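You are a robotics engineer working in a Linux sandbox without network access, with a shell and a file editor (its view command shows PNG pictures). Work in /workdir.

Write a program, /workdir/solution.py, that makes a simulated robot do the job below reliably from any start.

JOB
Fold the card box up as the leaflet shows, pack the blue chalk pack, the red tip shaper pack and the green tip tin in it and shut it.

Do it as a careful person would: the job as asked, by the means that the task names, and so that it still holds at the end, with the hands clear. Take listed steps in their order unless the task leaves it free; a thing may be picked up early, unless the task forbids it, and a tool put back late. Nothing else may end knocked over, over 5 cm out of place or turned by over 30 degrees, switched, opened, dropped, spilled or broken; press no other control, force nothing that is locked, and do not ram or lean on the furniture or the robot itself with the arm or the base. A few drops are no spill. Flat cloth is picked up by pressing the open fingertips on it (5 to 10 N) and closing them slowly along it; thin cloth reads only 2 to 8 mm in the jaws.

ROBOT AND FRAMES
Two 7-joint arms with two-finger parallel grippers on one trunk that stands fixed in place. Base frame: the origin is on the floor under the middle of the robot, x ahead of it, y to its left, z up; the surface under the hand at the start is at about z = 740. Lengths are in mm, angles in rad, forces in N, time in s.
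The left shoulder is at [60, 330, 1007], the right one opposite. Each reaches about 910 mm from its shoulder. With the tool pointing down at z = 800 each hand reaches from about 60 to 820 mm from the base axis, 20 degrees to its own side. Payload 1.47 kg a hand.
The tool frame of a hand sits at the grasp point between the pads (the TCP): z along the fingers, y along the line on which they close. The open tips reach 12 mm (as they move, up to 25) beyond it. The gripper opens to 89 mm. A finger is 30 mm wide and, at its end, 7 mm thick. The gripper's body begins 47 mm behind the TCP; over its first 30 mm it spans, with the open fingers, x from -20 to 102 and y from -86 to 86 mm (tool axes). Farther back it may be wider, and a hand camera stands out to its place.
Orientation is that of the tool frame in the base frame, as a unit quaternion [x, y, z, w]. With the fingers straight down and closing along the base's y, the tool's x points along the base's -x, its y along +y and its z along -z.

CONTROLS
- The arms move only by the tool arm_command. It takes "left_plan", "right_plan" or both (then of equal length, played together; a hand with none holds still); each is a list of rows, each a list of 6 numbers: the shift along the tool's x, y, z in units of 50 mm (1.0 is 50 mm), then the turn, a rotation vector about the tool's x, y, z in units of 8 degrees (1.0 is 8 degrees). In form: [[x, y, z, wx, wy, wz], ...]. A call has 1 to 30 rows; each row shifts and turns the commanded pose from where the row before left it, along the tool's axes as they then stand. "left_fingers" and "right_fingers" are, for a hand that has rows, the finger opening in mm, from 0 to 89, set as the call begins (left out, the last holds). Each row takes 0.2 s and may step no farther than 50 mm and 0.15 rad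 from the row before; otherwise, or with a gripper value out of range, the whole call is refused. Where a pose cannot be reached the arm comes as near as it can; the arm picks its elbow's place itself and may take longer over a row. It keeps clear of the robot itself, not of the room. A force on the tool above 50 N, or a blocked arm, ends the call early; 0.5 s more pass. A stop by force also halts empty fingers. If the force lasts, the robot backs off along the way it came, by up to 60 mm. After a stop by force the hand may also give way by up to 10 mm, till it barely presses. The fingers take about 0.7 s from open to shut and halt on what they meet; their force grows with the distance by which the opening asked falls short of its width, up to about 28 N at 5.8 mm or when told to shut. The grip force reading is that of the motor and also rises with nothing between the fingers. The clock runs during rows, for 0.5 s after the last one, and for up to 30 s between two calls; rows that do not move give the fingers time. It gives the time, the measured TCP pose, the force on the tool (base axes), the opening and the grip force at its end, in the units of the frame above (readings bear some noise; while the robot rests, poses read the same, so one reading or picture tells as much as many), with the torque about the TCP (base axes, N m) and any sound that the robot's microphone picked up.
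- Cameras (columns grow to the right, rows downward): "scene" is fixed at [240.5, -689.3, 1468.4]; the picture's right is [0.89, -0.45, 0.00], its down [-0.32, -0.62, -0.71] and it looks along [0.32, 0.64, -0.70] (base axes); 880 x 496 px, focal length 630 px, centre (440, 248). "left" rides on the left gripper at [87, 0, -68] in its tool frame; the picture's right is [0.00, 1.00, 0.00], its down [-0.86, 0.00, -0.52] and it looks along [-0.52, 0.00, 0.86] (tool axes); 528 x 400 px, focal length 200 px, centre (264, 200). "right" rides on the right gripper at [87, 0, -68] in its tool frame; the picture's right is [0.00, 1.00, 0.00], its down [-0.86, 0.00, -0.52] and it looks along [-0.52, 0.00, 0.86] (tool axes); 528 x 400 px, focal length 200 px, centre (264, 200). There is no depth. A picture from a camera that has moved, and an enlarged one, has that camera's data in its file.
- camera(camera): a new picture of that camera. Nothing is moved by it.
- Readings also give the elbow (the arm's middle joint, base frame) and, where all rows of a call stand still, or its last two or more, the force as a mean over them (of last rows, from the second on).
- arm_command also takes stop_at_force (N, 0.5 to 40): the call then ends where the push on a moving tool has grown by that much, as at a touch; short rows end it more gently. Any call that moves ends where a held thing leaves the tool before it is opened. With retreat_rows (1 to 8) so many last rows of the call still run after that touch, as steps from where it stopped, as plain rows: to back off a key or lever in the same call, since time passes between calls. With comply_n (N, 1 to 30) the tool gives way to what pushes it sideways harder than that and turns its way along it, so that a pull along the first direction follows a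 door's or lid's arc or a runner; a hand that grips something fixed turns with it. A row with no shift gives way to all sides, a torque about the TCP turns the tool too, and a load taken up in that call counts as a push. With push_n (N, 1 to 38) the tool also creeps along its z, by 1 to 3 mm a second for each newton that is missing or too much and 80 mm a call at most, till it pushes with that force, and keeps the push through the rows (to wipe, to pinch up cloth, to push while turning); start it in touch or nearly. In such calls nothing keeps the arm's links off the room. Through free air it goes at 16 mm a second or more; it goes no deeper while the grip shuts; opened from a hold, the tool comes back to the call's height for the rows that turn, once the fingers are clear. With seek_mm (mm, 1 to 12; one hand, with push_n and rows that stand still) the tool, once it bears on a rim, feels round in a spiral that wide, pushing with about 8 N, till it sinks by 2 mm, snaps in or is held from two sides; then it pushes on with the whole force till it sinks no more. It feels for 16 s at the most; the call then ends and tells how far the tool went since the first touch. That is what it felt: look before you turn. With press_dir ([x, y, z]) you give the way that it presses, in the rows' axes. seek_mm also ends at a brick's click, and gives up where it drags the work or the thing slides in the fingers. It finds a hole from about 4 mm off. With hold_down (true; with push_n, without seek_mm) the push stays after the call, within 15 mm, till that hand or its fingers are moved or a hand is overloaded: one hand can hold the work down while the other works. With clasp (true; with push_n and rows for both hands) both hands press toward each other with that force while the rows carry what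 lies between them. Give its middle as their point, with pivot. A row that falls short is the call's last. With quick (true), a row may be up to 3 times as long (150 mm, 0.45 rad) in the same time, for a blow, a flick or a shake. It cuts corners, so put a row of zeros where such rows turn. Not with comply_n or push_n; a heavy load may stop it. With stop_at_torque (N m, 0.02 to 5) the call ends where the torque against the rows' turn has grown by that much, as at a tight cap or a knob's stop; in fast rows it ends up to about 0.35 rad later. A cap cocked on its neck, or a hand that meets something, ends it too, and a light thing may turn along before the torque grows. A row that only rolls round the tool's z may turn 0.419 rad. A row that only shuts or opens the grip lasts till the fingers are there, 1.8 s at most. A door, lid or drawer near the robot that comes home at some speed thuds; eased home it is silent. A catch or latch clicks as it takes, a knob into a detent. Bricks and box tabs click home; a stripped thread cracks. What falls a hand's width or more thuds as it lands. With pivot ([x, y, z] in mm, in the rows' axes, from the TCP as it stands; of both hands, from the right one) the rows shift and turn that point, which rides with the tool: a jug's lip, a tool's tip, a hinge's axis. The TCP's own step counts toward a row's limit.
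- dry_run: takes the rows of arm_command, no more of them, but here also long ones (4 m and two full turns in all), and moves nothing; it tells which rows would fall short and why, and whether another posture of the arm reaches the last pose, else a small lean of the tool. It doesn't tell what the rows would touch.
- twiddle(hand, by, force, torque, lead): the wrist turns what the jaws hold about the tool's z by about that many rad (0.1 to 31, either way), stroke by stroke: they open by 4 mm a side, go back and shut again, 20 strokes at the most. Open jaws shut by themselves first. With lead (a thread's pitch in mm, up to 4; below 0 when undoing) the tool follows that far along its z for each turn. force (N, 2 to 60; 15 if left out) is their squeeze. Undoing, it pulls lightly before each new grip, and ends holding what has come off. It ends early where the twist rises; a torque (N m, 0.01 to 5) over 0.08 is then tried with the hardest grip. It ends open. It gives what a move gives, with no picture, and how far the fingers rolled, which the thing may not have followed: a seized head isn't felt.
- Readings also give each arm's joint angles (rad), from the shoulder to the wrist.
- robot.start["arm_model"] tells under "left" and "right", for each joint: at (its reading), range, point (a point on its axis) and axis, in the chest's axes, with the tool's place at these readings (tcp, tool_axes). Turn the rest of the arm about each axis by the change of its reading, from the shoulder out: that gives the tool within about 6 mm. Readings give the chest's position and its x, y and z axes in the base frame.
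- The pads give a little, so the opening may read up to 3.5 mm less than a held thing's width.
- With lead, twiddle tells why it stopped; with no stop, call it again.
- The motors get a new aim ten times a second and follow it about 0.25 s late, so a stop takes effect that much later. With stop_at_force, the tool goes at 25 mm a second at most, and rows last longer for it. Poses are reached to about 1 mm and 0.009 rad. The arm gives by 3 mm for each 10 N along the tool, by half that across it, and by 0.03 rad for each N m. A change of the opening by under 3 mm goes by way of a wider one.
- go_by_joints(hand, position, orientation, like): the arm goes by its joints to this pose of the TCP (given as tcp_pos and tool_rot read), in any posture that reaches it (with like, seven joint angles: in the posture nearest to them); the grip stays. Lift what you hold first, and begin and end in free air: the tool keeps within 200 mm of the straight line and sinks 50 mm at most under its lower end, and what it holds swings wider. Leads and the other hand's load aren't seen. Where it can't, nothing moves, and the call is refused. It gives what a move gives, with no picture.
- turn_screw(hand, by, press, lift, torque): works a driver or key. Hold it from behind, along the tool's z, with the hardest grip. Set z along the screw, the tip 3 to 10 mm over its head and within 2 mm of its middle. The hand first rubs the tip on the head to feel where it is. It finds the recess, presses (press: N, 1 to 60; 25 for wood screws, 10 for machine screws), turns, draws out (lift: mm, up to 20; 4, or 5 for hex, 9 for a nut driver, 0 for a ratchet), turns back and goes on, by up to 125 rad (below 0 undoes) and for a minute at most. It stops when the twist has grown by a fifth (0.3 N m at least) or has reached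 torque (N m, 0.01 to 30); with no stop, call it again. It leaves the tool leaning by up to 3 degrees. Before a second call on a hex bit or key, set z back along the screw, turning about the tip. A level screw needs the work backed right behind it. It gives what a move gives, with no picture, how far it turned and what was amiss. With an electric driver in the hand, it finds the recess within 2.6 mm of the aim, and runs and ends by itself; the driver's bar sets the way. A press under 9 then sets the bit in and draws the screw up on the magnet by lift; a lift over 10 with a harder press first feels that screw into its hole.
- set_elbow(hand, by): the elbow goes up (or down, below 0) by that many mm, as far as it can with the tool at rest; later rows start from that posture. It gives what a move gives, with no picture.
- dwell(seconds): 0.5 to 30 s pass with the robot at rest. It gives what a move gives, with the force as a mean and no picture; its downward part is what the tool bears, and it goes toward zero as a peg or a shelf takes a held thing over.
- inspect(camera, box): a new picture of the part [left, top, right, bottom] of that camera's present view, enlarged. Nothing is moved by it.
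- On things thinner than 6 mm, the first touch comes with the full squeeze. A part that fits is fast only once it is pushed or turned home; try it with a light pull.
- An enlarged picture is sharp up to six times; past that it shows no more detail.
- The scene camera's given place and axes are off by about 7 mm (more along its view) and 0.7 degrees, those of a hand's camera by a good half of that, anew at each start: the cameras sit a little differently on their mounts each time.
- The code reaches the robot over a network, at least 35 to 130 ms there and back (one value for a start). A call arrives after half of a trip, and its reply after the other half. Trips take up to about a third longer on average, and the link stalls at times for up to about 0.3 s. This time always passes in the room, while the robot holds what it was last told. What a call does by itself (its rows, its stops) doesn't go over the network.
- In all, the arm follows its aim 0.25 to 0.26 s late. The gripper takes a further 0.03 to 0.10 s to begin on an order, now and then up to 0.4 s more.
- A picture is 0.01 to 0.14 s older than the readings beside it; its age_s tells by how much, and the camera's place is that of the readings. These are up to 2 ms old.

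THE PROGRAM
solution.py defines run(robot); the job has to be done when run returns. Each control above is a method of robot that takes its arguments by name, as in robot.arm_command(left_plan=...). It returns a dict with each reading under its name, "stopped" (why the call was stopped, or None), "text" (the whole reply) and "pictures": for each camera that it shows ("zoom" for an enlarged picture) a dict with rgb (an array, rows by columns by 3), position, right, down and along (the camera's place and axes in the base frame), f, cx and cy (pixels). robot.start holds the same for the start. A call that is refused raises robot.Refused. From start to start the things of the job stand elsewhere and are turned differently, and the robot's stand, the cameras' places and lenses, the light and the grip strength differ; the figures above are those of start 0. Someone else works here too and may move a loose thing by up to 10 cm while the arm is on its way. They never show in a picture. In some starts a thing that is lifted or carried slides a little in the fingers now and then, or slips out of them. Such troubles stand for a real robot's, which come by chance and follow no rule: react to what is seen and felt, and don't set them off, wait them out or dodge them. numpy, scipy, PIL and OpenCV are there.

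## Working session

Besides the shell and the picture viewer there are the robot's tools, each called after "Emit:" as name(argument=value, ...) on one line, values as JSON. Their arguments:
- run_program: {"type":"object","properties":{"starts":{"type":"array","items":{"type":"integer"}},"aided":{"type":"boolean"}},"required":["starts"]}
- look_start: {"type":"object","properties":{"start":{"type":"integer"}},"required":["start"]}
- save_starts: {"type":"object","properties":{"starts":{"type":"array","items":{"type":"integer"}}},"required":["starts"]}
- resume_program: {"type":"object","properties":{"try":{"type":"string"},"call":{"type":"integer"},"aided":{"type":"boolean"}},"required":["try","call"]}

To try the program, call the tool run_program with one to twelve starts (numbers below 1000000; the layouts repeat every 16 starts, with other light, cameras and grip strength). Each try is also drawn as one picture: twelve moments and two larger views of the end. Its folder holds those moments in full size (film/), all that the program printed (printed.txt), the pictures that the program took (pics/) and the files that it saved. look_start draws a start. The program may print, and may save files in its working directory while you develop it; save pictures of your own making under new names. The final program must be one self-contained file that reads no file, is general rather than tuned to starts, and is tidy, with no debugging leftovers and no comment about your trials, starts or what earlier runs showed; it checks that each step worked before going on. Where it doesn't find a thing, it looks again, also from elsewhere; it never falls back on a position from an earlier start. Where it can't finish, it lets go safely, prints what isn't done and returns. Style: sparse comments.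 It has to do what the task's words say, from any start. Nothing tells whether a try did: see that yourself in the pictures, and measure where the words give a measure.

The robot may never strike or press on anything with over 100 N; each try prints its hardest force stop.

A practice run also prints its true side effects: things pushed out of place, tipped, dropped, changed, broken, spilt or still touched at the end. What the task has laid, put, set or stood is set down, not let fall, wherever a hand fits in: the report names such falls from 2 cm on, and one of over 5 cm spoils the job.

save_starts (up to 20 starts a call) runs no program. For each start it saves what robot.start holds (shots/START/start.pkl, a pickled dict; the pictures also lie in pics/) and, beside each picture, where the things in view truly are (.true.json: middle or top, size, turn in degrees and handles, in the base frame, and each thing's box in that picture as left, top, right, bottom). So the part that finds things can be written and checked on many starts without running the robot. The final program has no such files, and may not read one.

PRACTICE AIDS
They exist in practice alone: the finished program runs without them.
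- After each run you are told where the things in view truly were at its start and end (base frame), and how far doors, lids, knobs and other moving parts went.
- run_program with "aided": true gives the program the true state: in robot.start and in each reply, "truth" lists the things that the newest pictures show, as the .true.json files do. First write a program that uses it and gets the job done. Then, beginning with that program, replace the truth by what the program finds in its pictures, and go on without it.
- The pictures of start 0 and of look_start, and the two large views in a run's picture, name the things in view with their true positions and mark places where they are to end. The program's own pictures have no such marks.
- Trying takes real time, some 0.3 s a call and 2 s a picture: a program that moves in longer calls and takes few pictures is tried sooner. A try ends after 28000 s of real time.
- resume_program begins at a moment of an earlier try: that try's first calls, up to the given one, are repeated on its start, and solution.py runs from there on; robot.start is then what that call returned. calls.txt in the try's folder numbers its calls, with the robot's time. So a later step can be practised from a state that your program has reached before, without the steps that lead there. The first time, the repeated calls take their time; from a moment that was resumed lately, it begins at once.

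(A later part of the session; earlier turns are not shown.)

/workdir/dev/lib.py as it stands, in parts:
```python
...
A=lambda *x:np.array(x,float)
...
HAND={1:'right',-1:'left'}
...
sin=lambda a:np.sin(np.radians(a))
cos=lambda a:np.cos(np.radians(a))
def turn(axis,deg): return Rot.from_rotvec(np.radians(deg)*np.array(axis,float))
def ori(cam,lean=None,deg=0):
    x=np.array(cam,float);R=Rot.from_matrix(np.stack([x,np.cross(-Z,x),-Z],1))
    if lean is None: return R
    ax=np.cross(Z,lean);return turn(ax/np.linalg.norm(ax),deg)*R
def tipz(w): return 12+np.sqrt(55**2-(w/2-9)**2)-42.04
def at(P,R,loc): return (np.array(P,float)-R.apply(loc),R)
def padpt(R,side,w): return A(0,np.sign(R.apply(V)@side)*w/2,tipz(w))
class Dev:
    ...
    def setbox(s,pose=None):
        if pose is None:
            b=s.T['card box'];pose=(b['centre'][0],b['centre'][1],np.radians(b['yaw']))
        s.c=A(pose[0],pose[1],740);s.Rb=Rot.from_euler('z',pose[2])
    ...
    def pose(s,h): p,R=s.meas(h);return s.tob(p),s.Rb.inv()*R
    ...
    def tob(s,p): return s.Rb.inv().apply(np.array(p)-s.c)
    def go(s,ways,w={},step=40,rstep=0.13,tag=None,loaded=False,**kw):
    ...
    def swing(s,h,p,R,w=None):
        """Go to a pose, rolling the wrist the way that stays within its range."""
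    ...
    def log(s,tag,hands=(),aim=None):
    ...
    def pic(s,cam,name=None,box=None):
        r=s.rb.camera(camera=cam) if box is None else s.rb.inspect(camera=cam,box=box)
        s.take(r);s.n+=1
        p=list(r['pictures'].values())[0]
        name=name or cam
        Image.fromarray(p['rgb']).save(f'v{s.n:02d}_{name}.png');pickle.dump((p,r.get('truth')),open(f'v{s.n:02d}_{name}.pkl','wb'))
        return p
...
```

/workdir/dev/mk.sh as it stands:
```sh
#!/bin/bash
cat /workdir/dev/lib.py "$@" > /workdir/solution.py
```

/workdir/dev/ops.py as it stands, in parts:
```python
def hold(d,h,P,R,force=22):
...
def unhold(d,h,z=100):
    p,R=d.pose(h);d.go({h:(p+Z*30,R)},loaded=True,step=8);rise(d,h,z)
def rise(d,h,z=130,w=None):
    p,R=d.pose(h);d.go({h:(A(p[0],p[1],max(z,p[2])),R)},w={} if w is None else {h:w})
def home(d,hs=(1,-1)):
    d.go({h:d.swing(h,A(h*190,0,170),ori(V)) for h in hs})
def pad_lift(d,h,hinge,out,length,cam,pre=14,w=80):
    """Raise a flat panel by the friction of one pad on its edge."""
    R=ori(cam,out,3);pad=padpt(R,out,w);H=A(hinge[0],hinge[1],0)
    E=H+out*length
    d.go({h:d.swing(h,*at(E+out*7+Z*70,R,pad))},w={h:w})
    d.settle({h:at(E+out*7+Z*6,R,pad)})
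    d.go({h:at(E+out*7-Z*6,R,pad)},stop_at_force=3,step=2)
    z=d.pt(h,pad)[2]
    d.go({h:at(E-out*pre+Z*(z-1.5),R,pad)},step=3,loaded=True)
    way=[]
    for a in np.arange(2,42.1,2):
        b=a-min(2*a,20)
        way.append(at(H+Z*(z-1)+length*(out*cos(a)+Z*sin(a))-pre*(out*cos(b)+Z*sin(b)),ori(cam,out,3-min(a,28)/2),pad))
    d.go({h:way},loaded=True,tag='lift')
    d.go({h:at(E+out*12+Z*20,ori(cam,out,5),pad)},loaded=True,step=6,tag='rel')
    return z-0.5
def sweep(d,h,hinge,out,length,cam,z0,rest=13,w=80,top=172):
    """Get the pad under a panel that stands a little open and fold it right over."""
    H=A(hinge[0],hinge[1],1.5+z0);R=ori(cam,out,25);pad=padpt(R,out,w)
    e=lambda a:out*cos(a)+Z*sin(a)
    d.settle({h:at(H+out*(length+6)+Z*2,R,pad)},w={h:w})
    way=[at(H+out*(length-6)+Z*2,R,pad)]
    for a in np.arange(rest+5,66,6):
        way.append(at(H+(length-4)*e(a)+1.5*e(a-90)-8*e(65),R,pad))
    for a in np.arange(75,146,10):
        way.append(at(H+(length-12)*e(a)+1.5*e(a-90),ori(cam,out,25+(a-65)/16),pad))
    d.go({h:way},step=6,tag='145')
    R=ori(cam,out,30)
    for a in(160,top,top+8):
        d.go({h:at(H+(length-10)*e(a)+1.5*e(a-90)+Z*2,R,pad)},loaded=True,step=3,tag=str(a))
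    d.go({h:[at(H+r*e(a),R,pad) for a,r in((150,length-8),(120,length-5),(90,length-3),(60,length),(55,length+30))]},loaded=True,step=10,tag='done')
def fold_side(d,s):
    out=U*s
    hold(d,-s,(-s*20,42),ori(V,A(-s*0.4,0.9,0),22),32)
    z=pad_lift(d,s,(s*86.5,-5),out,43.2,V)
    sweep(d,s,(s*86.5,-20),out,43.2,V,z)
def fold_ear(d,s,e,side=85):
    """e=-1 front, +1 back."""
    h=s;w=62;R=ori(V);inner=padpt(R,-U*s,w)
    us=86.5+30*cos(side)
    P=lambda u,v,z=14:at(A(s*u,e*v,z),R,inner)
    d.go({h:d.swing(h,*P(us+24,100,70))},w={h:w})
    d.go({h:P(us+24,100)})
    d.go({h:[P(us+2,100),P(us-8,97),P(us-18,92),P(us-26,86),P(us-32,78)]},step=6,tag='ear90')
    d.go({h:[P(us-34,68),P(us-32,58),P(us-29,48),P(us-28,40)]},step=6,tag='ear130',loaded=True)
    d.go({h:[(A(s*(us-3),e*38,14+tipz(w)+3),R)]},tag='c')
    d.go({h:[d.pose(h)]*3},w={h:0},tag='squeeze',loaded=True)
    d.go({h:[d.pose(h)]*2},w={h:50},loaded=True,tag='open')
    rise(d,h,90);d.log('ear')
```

View /workdir/view/leaf.png

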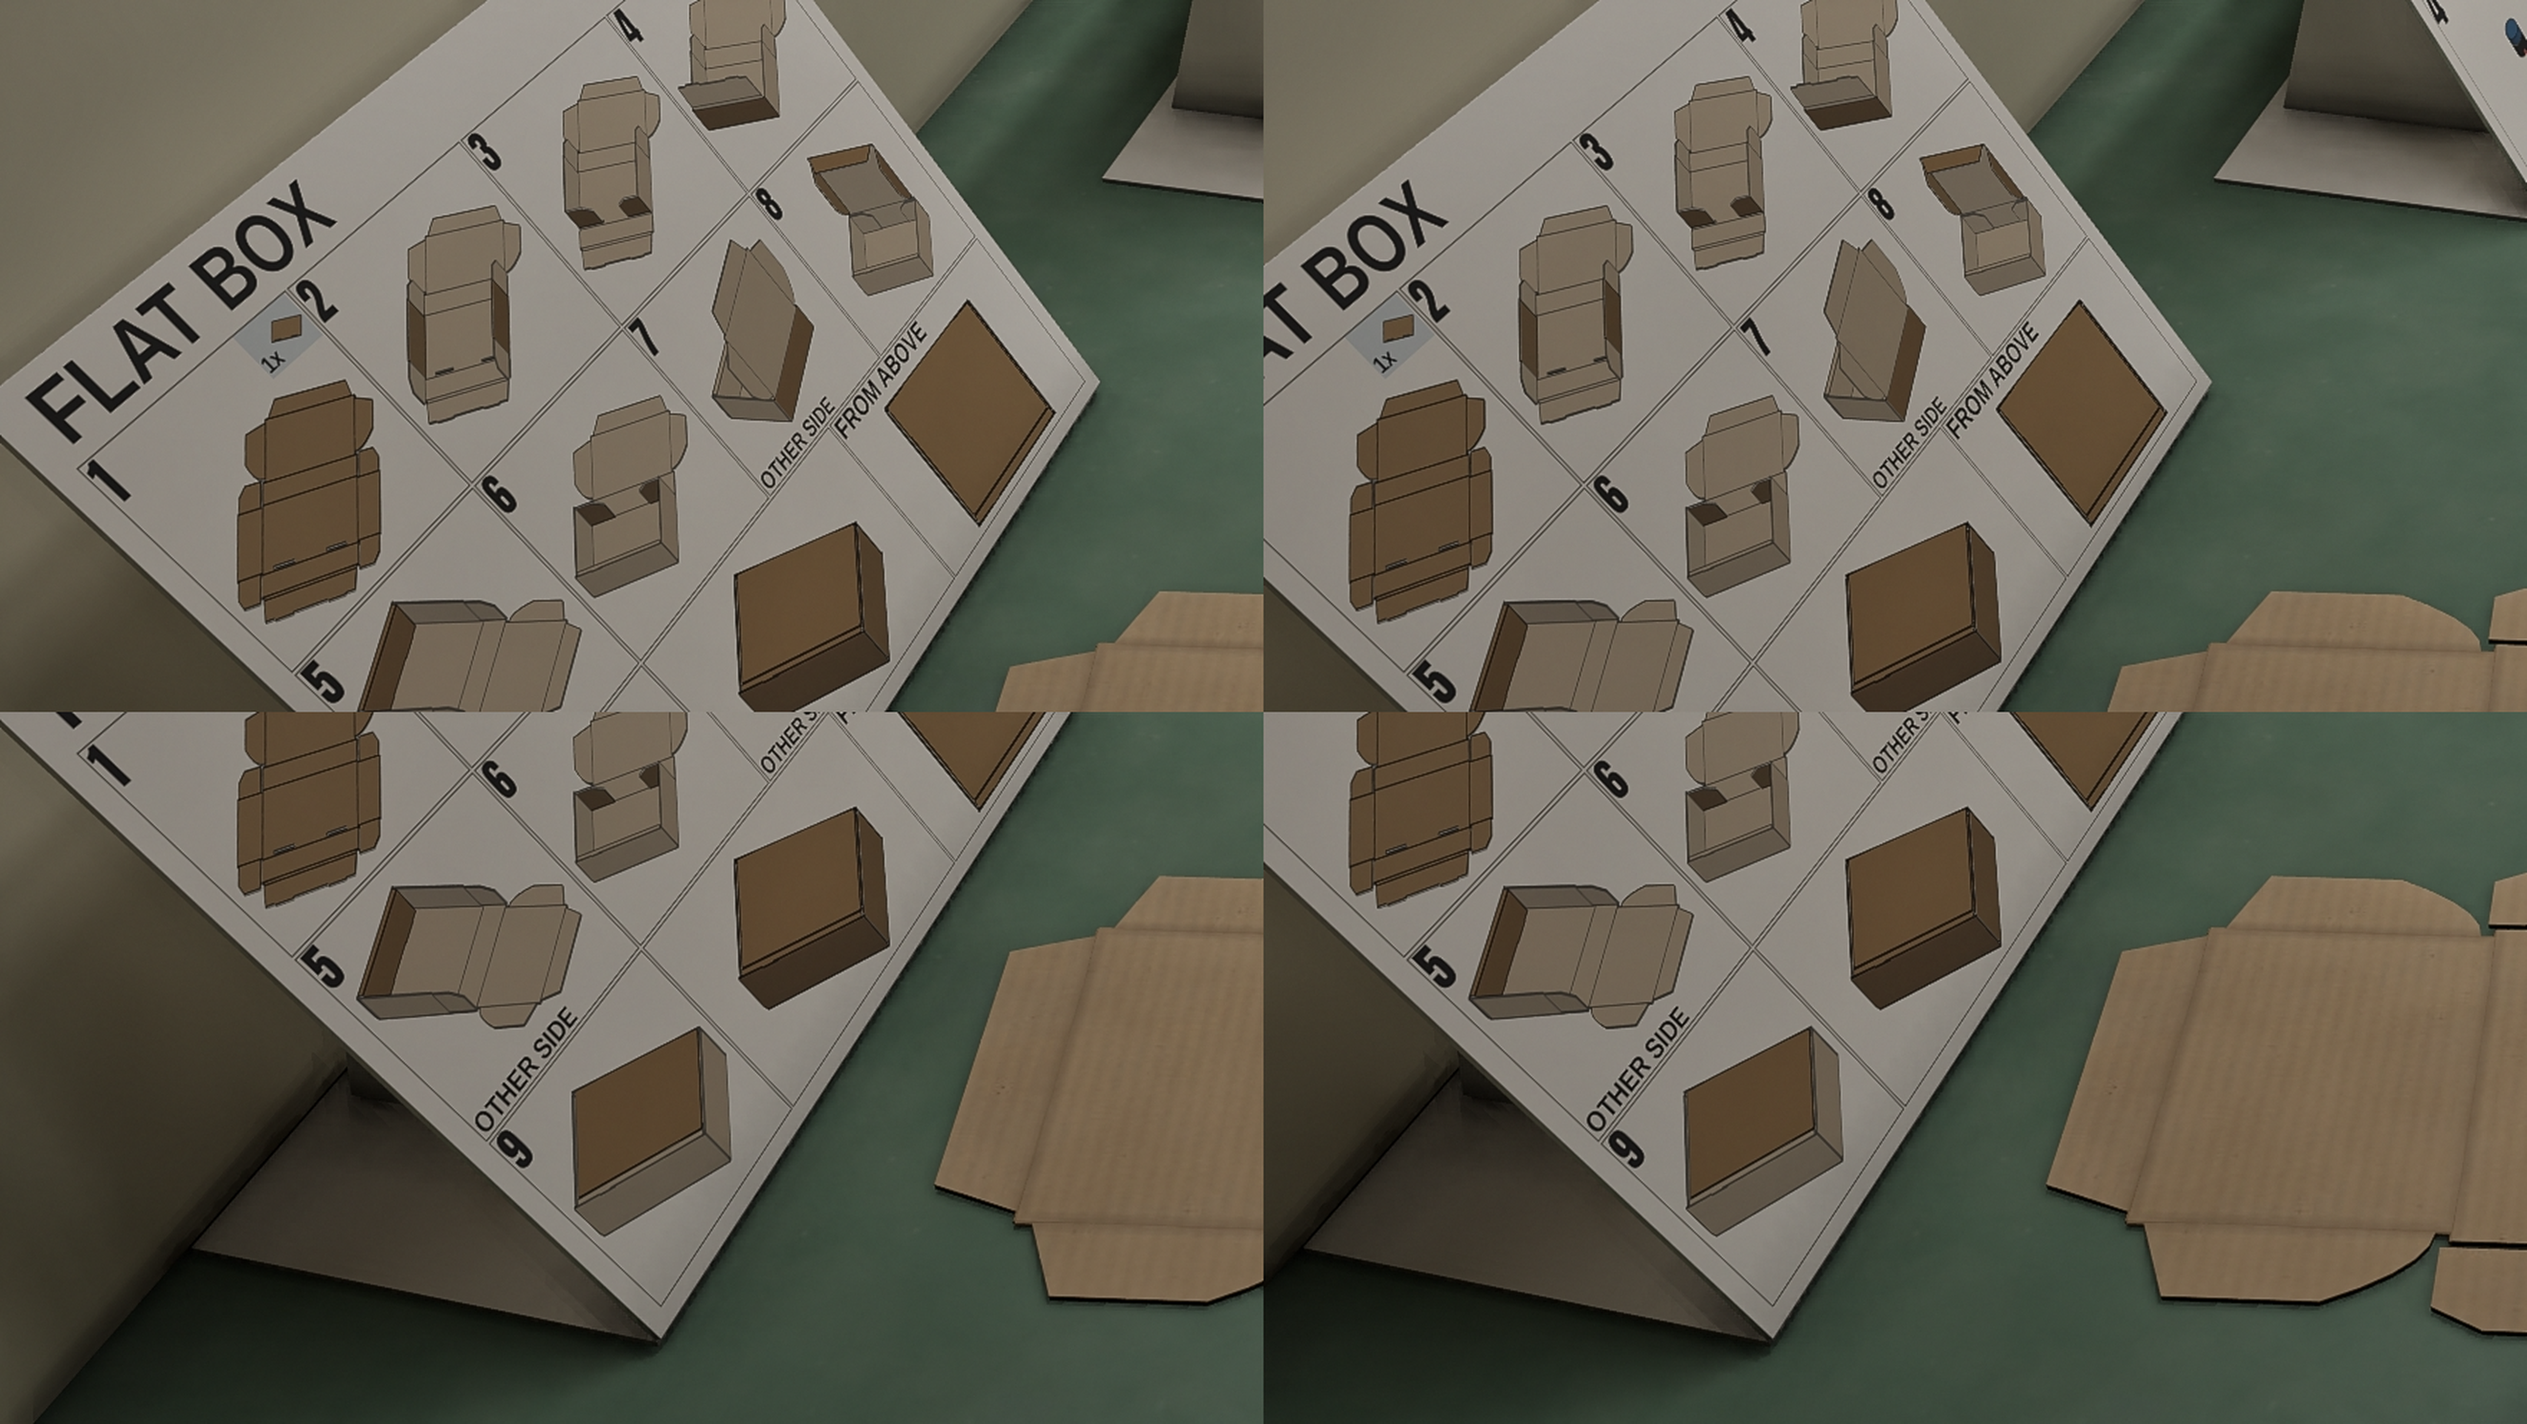

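View /workdir/runs/015_start11/film.png

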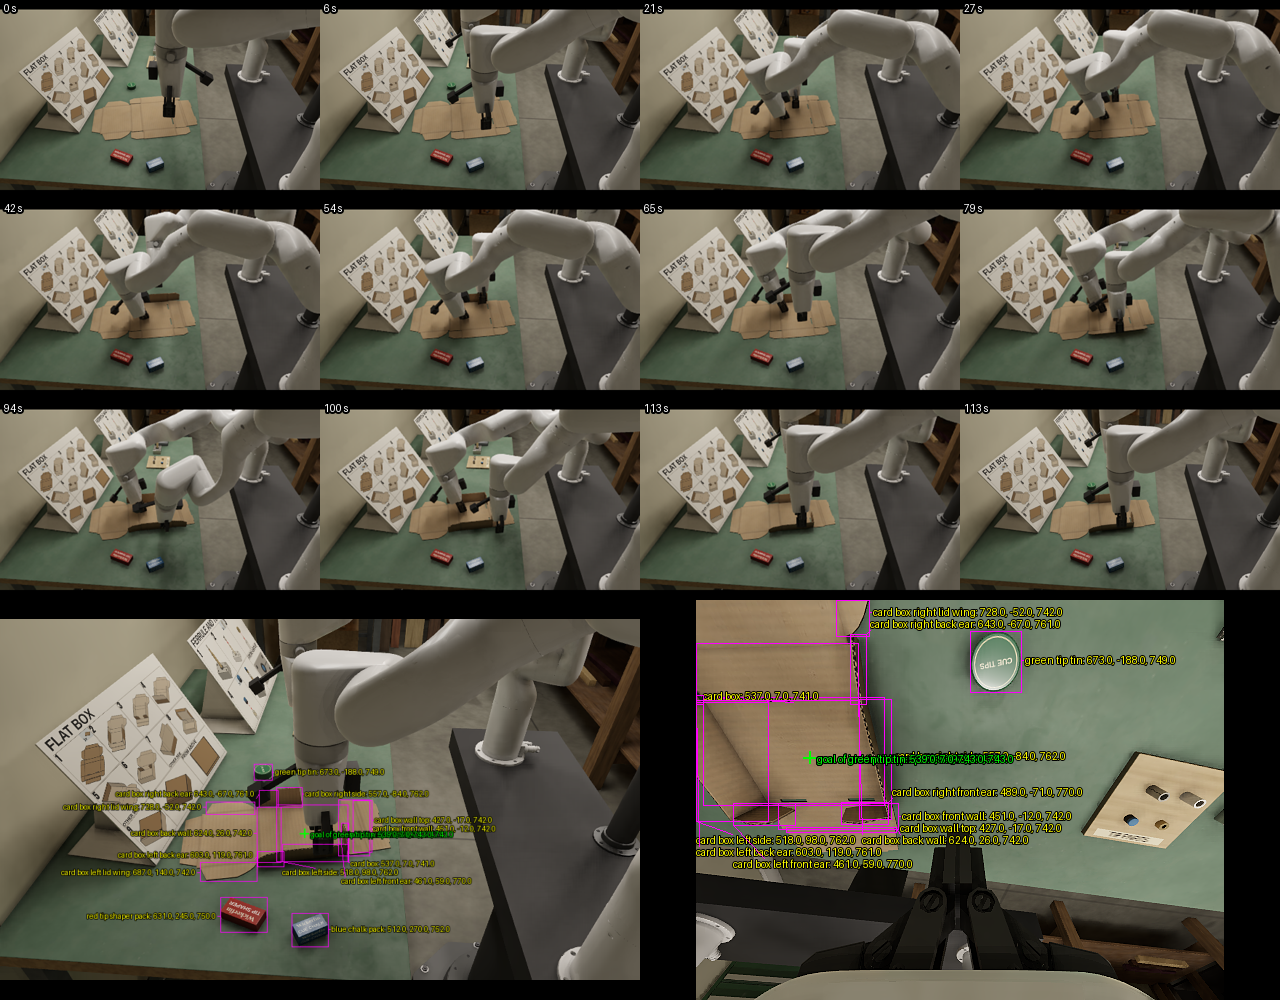

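View /workdir/view/all_scene.png

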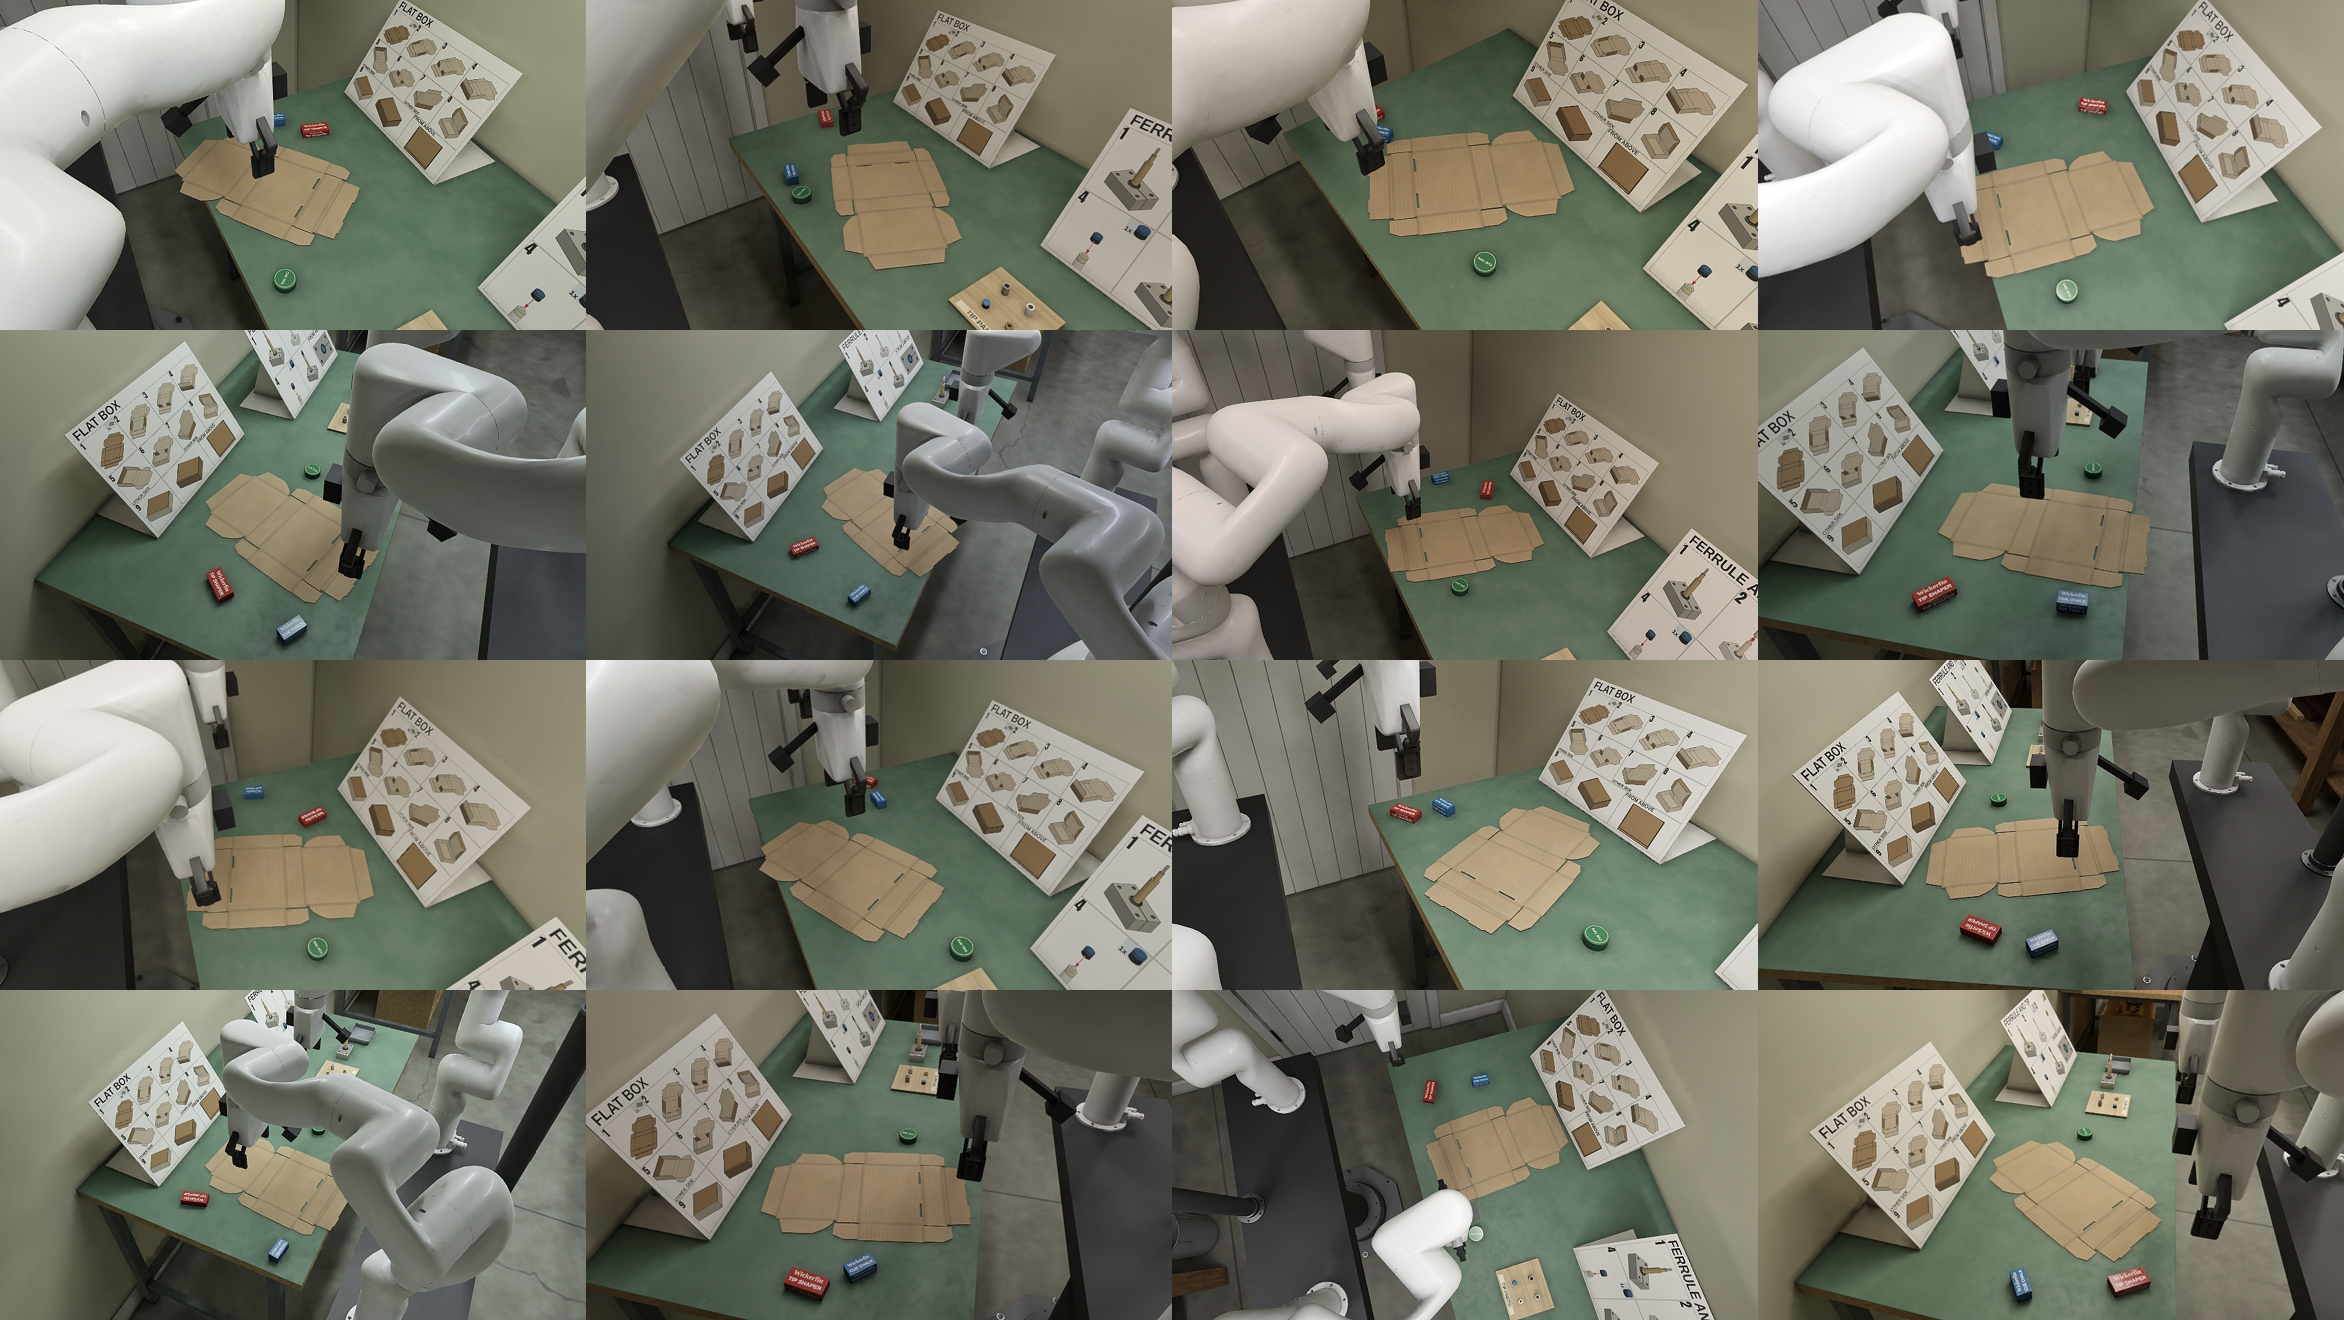

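```bash
cd /workdir; ls shots/11 shots/11/pics; cat dev/rect.py; python3 - <<'E'
import json,glob
names={}
for s in range(16):
    seen={}
    for f in glob.glob(f'shots/{s}/pics/*.true.json'):
        j=json.load(open(f))
        L=j if isinstance(j,list) else j.get('things',j)
        for t in L:
            if t['name'].startswith('card box ') : continue
            seen[t['name']]=t
    print(s,{k:[round(x) for x in (t.get('centre') or t.get('top') or [0])[:2]]+[round(t.get('yaw',0))] for k,t in seen.items()})
print(seen['card box'])
E
```

```text
shots/11:
pics
start.pkl

shots/11/pics:
000_left.json
000_left.png
000_left.true.json
000_right.json
000_right.png
000_right.true.json
000_scene.json
000_scene.png
000_scene.true.json
import pickle,numpy as np,cv2
poses=pickle.load(open('dev/poses.pkl','rb'))
def rect(p,pose,z=743,S=3,U=(-150,150),V=(-180,285)):
    u,v=np.meshgrid(np.arange(U[0],U[1],1/S),np.arange(V[1],V[0],-1/S))
    c,s=np.cos(pose[2]),np.sin(pose[2])
    P=np.stack([pose[0]+c*u-s*v,pose[1]+s*u+c*v,np.full_like(u,z)],-1)-np.array(p['position'])
    d=P@np.array(p['along'])
    x=p['cx']+p['f']*(P@np.array(p['right']))/d-0.5;y=p['cy']+p['f']*(P@np.array(p['down']))/d-0.5
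    im=cv2.remap(p['rgb'],x.astype('f4'),y.astype('f4'),cv2.INTER_CUBIC)
    im=np.clip(im*1.4,0,255).astype('u1')
    for a in range(-140,150,20):
        X=int((a-U[0])*S); im[:,X]=im[:,X]*0.8; cv2.putText(im,str(a),(X-10,10),0,0.35,(255,255,0),1)
    for a in range(-180,290,20):
        Y=int((V[1]-a)*S)
        if 0<=Y<im.shape[0]: im[Y]=im[Y]*0.8; cv2.putText(im,str(a),(0,Y),0,0.35,(255,255,0),1)
    return im
if __name__=='__main__':
    L=lambda f:pickle.load(open(f,'rb'))
    ims=[rect(L(f),poses[13]) for f in('runs/003_start13/topz1_zoom.pkl','runs/003_start13/g1z_zoom.pkl')]
    cv2.imwrite('view/m.png',np.hstack(ims)[...,::-1])
0 {'card box': [521, -88, 36], 'blue chalk pack': [609, 143, 163], 'red tip shaper pack': [686, 60, -17], 'green tip tin': [413, -307, -142]}
1 {'card box': [654, 9, 154], 'blue chalk pack': [467, 137, -106], 'red tip shaper pack': [665, 334, -111], 'green tip tin': [456, 57, -151], 'screw-on tip': [586, -375, -90]}
2 {'card box': [566, -44, -120], 'blue chalk pack': [523, 148, -53], 'red tip shaper pack': [529, 213, 7], 'green tip tin': [506, -253, 109]}
3 {'card box': [517, 67, -94], 'blue chalk pack': [489, 287, 136], 'red tip shaper pack': [772, 310, -31], 'green tip tin': [527, -129, 94]}
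4 {'card box': [588, -26, -106], 'blue chalk pack': [526, 196, -123], 'red tip shaper pack': [708, 161, 142], 'green tip tin': [647, -238, 162], 'screw-on tip': [586, -475, -90], 'cracked ferrule': [633, -475, -90]}
5 {'card box': [532, -31, -111], 'blue chalk pack': [534, 220, -111], 'red tip shaper pack': [737, 153, -128], 'green tip tin': [572, -231, -48]}
6 {'card box': [566, -58, -103], 'blue chalk pack': [668, 206, -4], 'red tip shaper pack': [778, 88, 54], 'green tip tin': [532, -228, -62]}
7 {'card box': [427, -62, -92], 'blue chalk pack': [393, 121, -178], 'red tip shaper pack': [639, 150, -134], 'green tip tin': [407, -271, 95]}
8 {'card box': [474, 46, -106], 'blue chalk pack': [541, 319, 165], 'red tip shaper pack': [666, 177, -167], 'green tip tin': [542, -169, 100]}
9 {'card box': [473, -139, 29], 'blue chalk pack': [628, 120, 89], 'red tip shaper pack': [636, 235, -56], 'green tip tin': [563, -385, -93]}
10 {'card box': [592, -70, -63], 'blue chalk pack': [565, 193, -69], 'red tip shaper pack': [471, 209, -54], 'green tip tin': [646, -301, 81]}
11 {'card box': [529, 9, -78], 'blue chalk pack': [512, 270, -150], 'red tip shaper pack': [631, 245, -20], 'green tip tin': [673, -188, 111]}
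12 {'card box': [390, 30, -95], 'blue chalk pack': [337, 241, 83], 'red tip shaper pack': [619, 190, 16], 'green tip tin': [412, -214, 47]}
13 {'card box': [537, 64, -79], 'blue chalk pack': [553, 269, -137], 'red tip shaper pack': [636, 319, 173], 'green tip tin': [536, -125, -7]}
14 {'card box': [613, -32, -86], 'blue chalk pack': [677, 196, -4], 'red tip shaper pack': [511, 206, 64], 'green tip tin': [521, -265, 164], 'screw-on tip': [586, -425, -90], 'cracked ferrule': [633, -425, -90], 'tip parts board': [608, -450, -90]}
15 {'card box': [605, -47, -123], 'blue chalk pack': [678, 207, -57], 'red tip shaper pack': [486, 151, -148], 'green tip tin': [650, -307, 116]}
{'name': 'card box', 'centre': [605.0, -47.0, 741.0], 'size': [173.0, 133.0, 3.0], 'yaw': -123.0, 'tilt': 0, 'foot_top_z': [740.0, 743.0], 'box': [102, 184, 200, 259]}
```

```bash
cd /workdir; cat > dev/topall.py <<'E'
import pickle,numpy as np,cv2
def top(p,X=(100,1150),Y=(-750,650),S=0.4,z=740):
    y,x=np.meshgrid(np.arange(Y[1],Y[0],-1/S),np.arange(X[1],X[0],-1/S))
    P=np.stack([x,y,np.full_like(x,z)],-1)-np.array(p['position'])
    d=P@np.array(p['along'])
    u=p['cx']+p['f']*(P@np.array(p['right']))/d-0.5;v=p['cy']+p['f']*(P@np.array(p['down']))/d-0.5
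    u[d<1]=-9
    im=cv2.remap(p['rgb'],u.astype('f4'),v.astype('f4'),cv2.INTER_LINEAR)
    for a in range(200,1100,100):
        r=int((X[1]-a)*S);im[r,::3]=255;cv2.putText(im,str(a),(0,r),0,0.35,(255,255,0),1)
    for a in range(-600,700,200):
        c=int((Y[1]-a)*S);im[::3,c]=255;cv2.putText(im,str(a),(c,10),0,0.35,(255,255,0),1)
    return im
if __name__=='__main__':
    ims=[]
    for s in range(16):
        st=pickle.load(open(f'shots/{s}/start.pkl','rb'))
        im=top(st['pictures']['scene']);cv2.putText(im,str(s),(30,40),0,1,(255,0,0),2);ims.append(im)
    cv2.imwrite('view/m.png',np.vstack([np.hstack(ims[i:i+4]) for i in range(0,16,4)])[...,::-1])
E
python3 dev/topall.py
```

```text
(no output)
```

View /workdir/view/m.png

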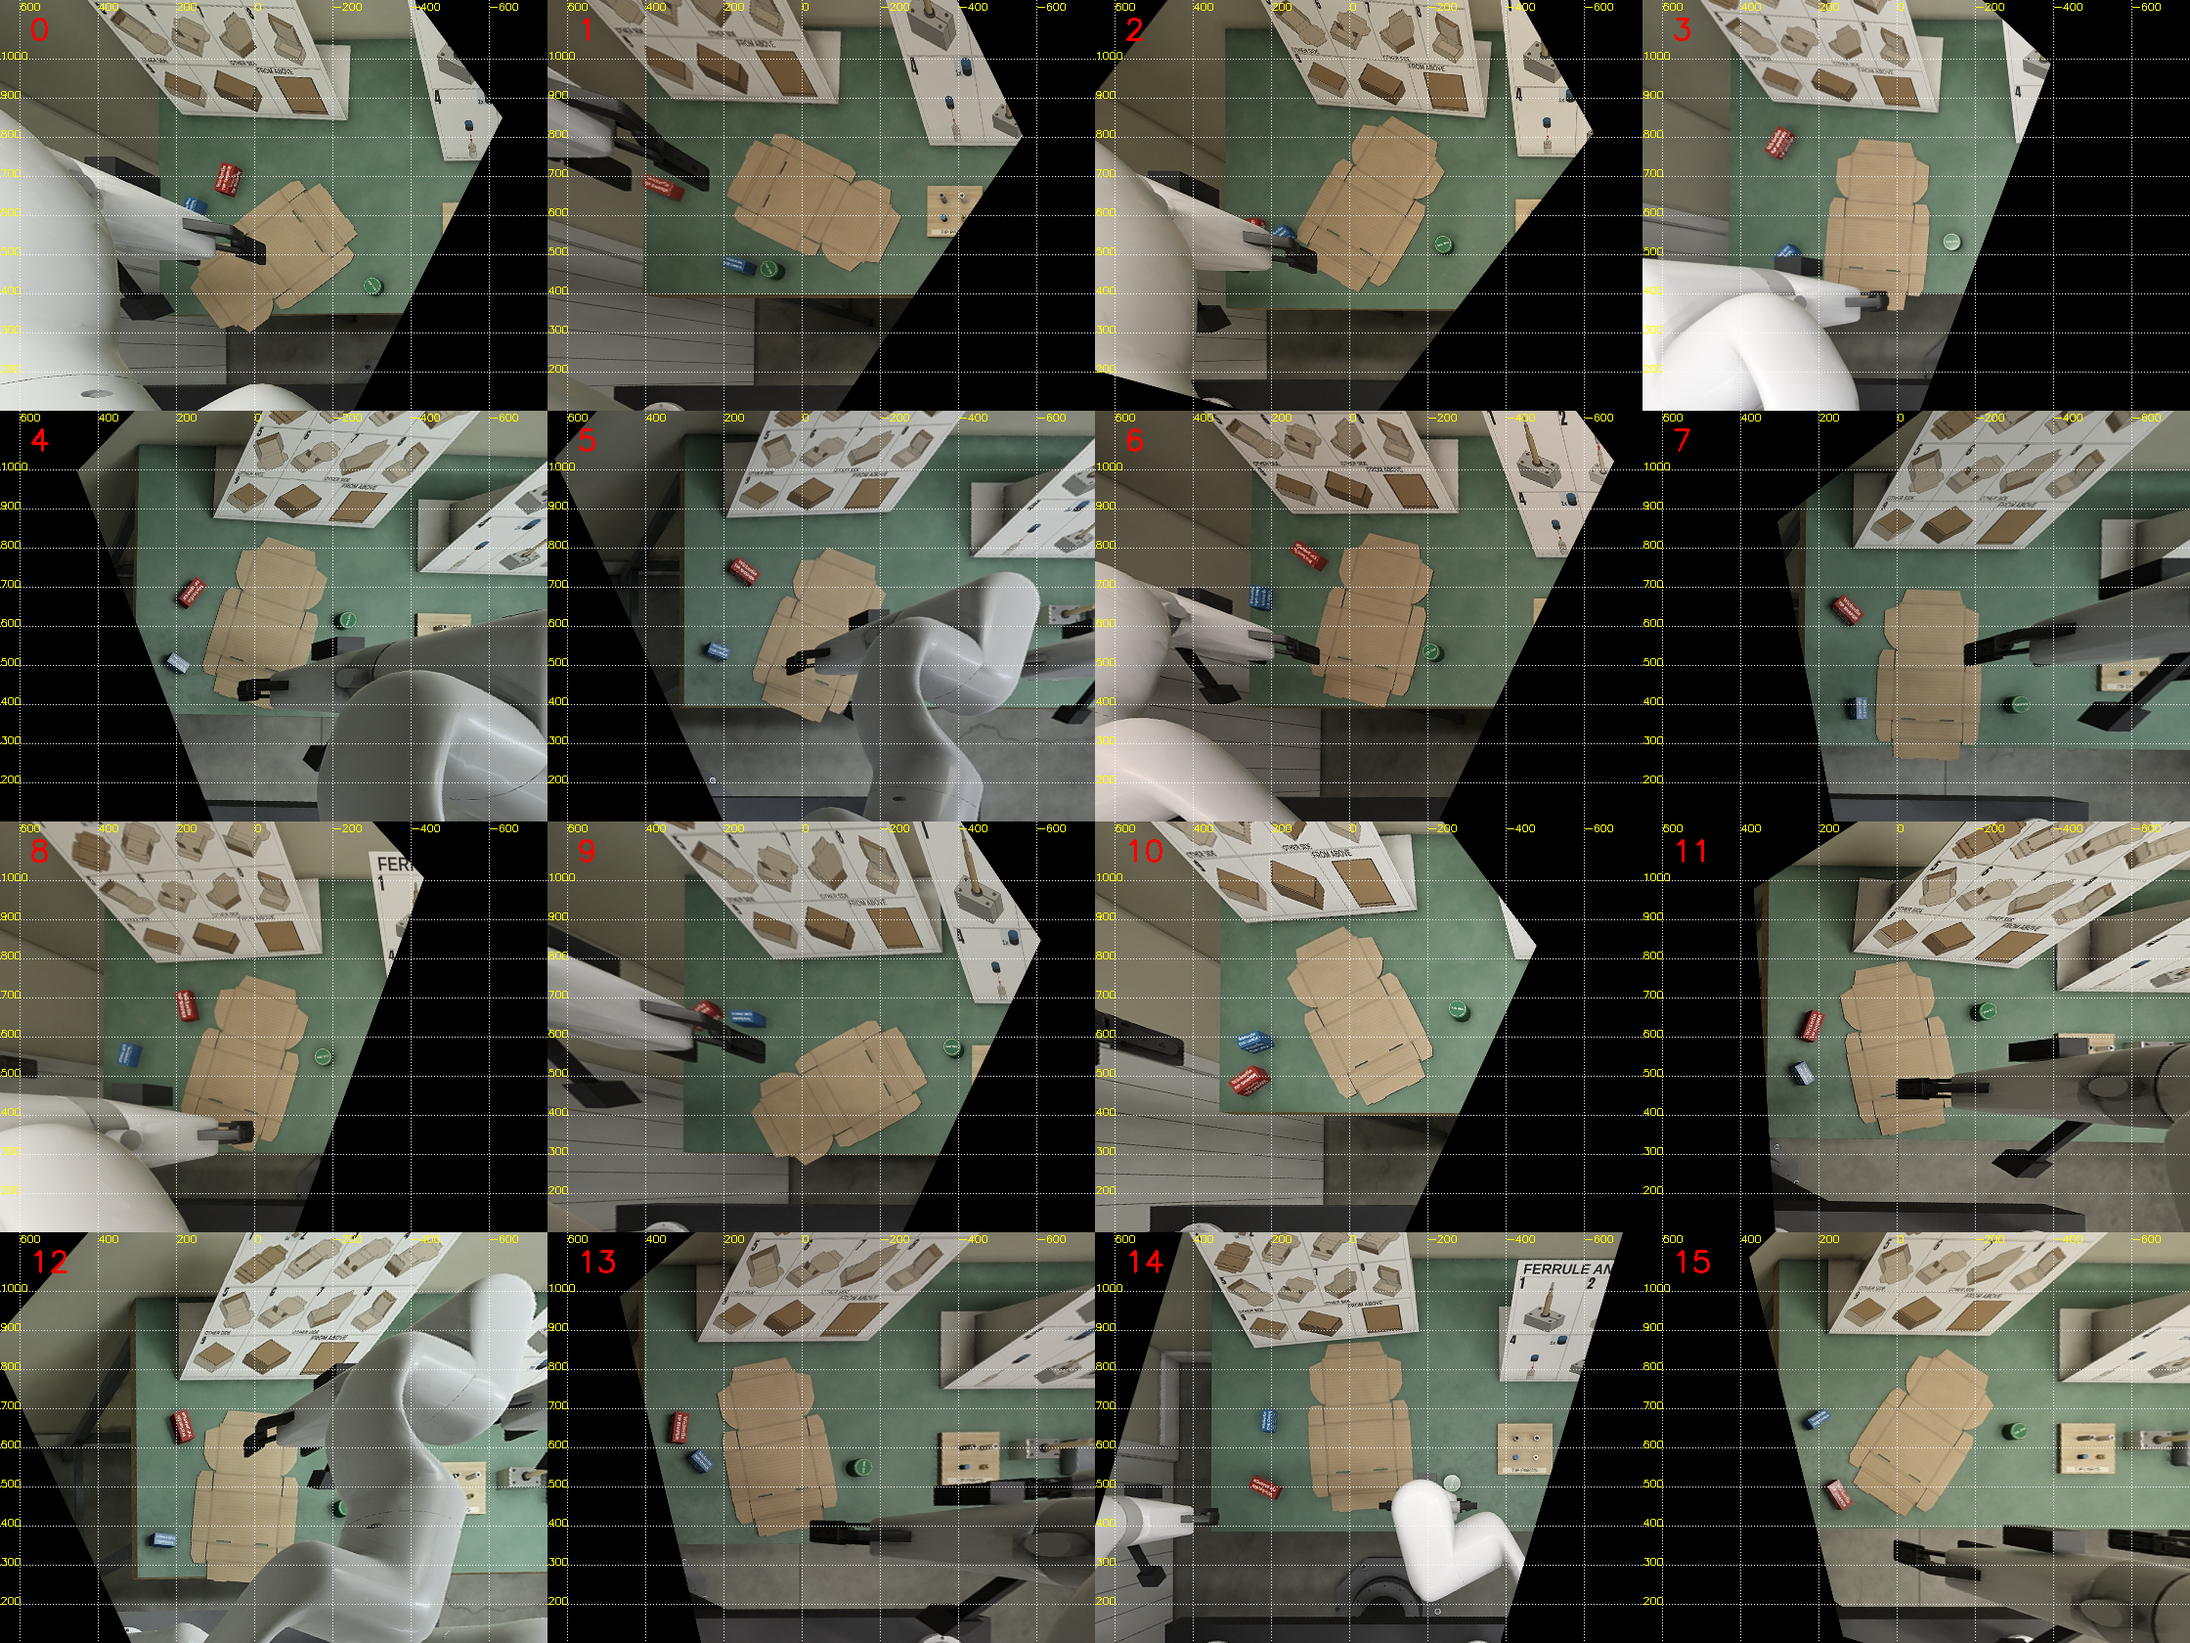

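```bash
cd /workdir
python3 - <<'E'
import re
s=open('/workdir/dev/ops.py').read()
s=s.replace("""    for a in(160,top,top+8):
""","""    for a in(160,top):
""").replace("d.go({h:[(A(s*(us-3),e*38,14+tipz(w)+3),R)]},tag='c')","d.go({h:[(A(s*(us-5),e*38,14+tipz(w)+3),R)]})")
s=s.replace(",tag='ear90'","").replace(",tag='ear130'","").replace(",loaded=True,tag='open'",",loaded=True").replace(",tag='rel'","").replace("step=6,tag='145'","step=6").replace(",step=3,tag=str(a)",",step=3")
s+='''
def drag(d,h,goal,spot=(0,0),w=89,force=10):
    R=ori(V);tip=A(0,0,tipz(w));P=A(spot[0],spot[1],3)
    d.go({h:d.swing(h,*at(P+Z*50,R,tip))},w={h:w})
    d.go({h:at(P+Z*7,R,tip)})
    d.go({h:at(P-Z*6,R,tip)},stop_at_force=3,step=3)
    p,R=d.pose(h);p=p-Z*(force-3)*0.55
    d.go({h:(p,R)},tag='press')
    t=d.tob((goal[0],goal[1],740));a=(goal[2]-d.Rb.as_euler('xyz',degrees=True)[2]+180)%360-180
    d.go({h:[(t*k+turn(Z,a*k).apply(p),turn(Z,a*k)*R) for k in np.linspace(0.1,1,10)]},loaded=True,step=15,tag='drag')
    unhold(d,h,100)
def fold_front(d,h):
    w=38;O=lambda t:ori(U*h,-V,t)
    R=O(50);tip=A(0,0,tipz(0))
    d.go({h:d.swing(h,*at(A(0,-185,80),R,tip))},w={h:0})
    d.go({h:[at(A(0,-172,-10),R,tip),at(A(0,-160,-25),R,tip),at(A(0,-143,-25),R,tip)]},tag='under')
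    arc=lambda a,r:A(0,-66.5-r*cos(a),1.5+r*sin(a))
    d.go({h:[at(arc(a,r),R,tip) for a,r in((0,77),(15,78),(30,79),(45,79),(60,76),(70,72))]},step=10,tag='70')
    up=padpt(R,V,w);lo=padpt(R,-V,w)
    d.go({h:at(arc(75,68),R,up)},w={h:w},tag='open')
    d.go({h:at(A(0,-68,32),O(55),lo)},step=6,tag='wall')
    for t,z in((45,28),(35,23),(25,18),(12,13)):
        d.go({h:at(A(0,-67,z),O(t),lo)},step=4,loaded=True,tag=f'roll{t}')
    d.pic(HAND[h])
    d.go({h:[(A(0,-58,12+tipz(w)),O(6)),(A(0,-62,10+tipz(10)),O(0))]},w={h:18},step=4,loaded=True,tag='close')
    d.go({h:[(A(0,-63,10+tipz(10)),O(0))]*3},w={h:0},loaded=True,tag='squeeze')
    d.go({h:[d.pose(h)]*3},w={h:30},loaded=True,tag='open')
    rise(d,h,110);d.log('front')
'''
open('/workdir/dev/ops.py','w').write(s)
E
cat > dev/e6.py <<'E'
def run(robot):
    d=Dev(robot);d.setbox()
    home(d)
    d.pic('scene');d.pic('left')
    drag(d,1,(430,10,-90))
    home(d,[1]);d.log('dragged')
    for s in (1,-1):
        d.setbox()
        fold_side(d,s)
        fold_ear(d,s,-1,d.T['card box '+HAND[s]+' side']['now'])
        home(d,[s])
        unhold(d,-s);home(d,[-s])
    d.pic('scene');d.setbox()
    hold(d,-1,(-10,42),ori(V,A(-0.2,0.9,0),22),32)
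    d.pic('scene');d.pic('left');d.setbox()
    fold_front(d,1)
    d.pic('right')
    home(d,[1]);unhold(d,-1);home(d,[-1]);d.log('end')
    d.pic('scene')
E
dev/mk.sh dev/ops.py dev/e6.py
```

```text
(no output)
```

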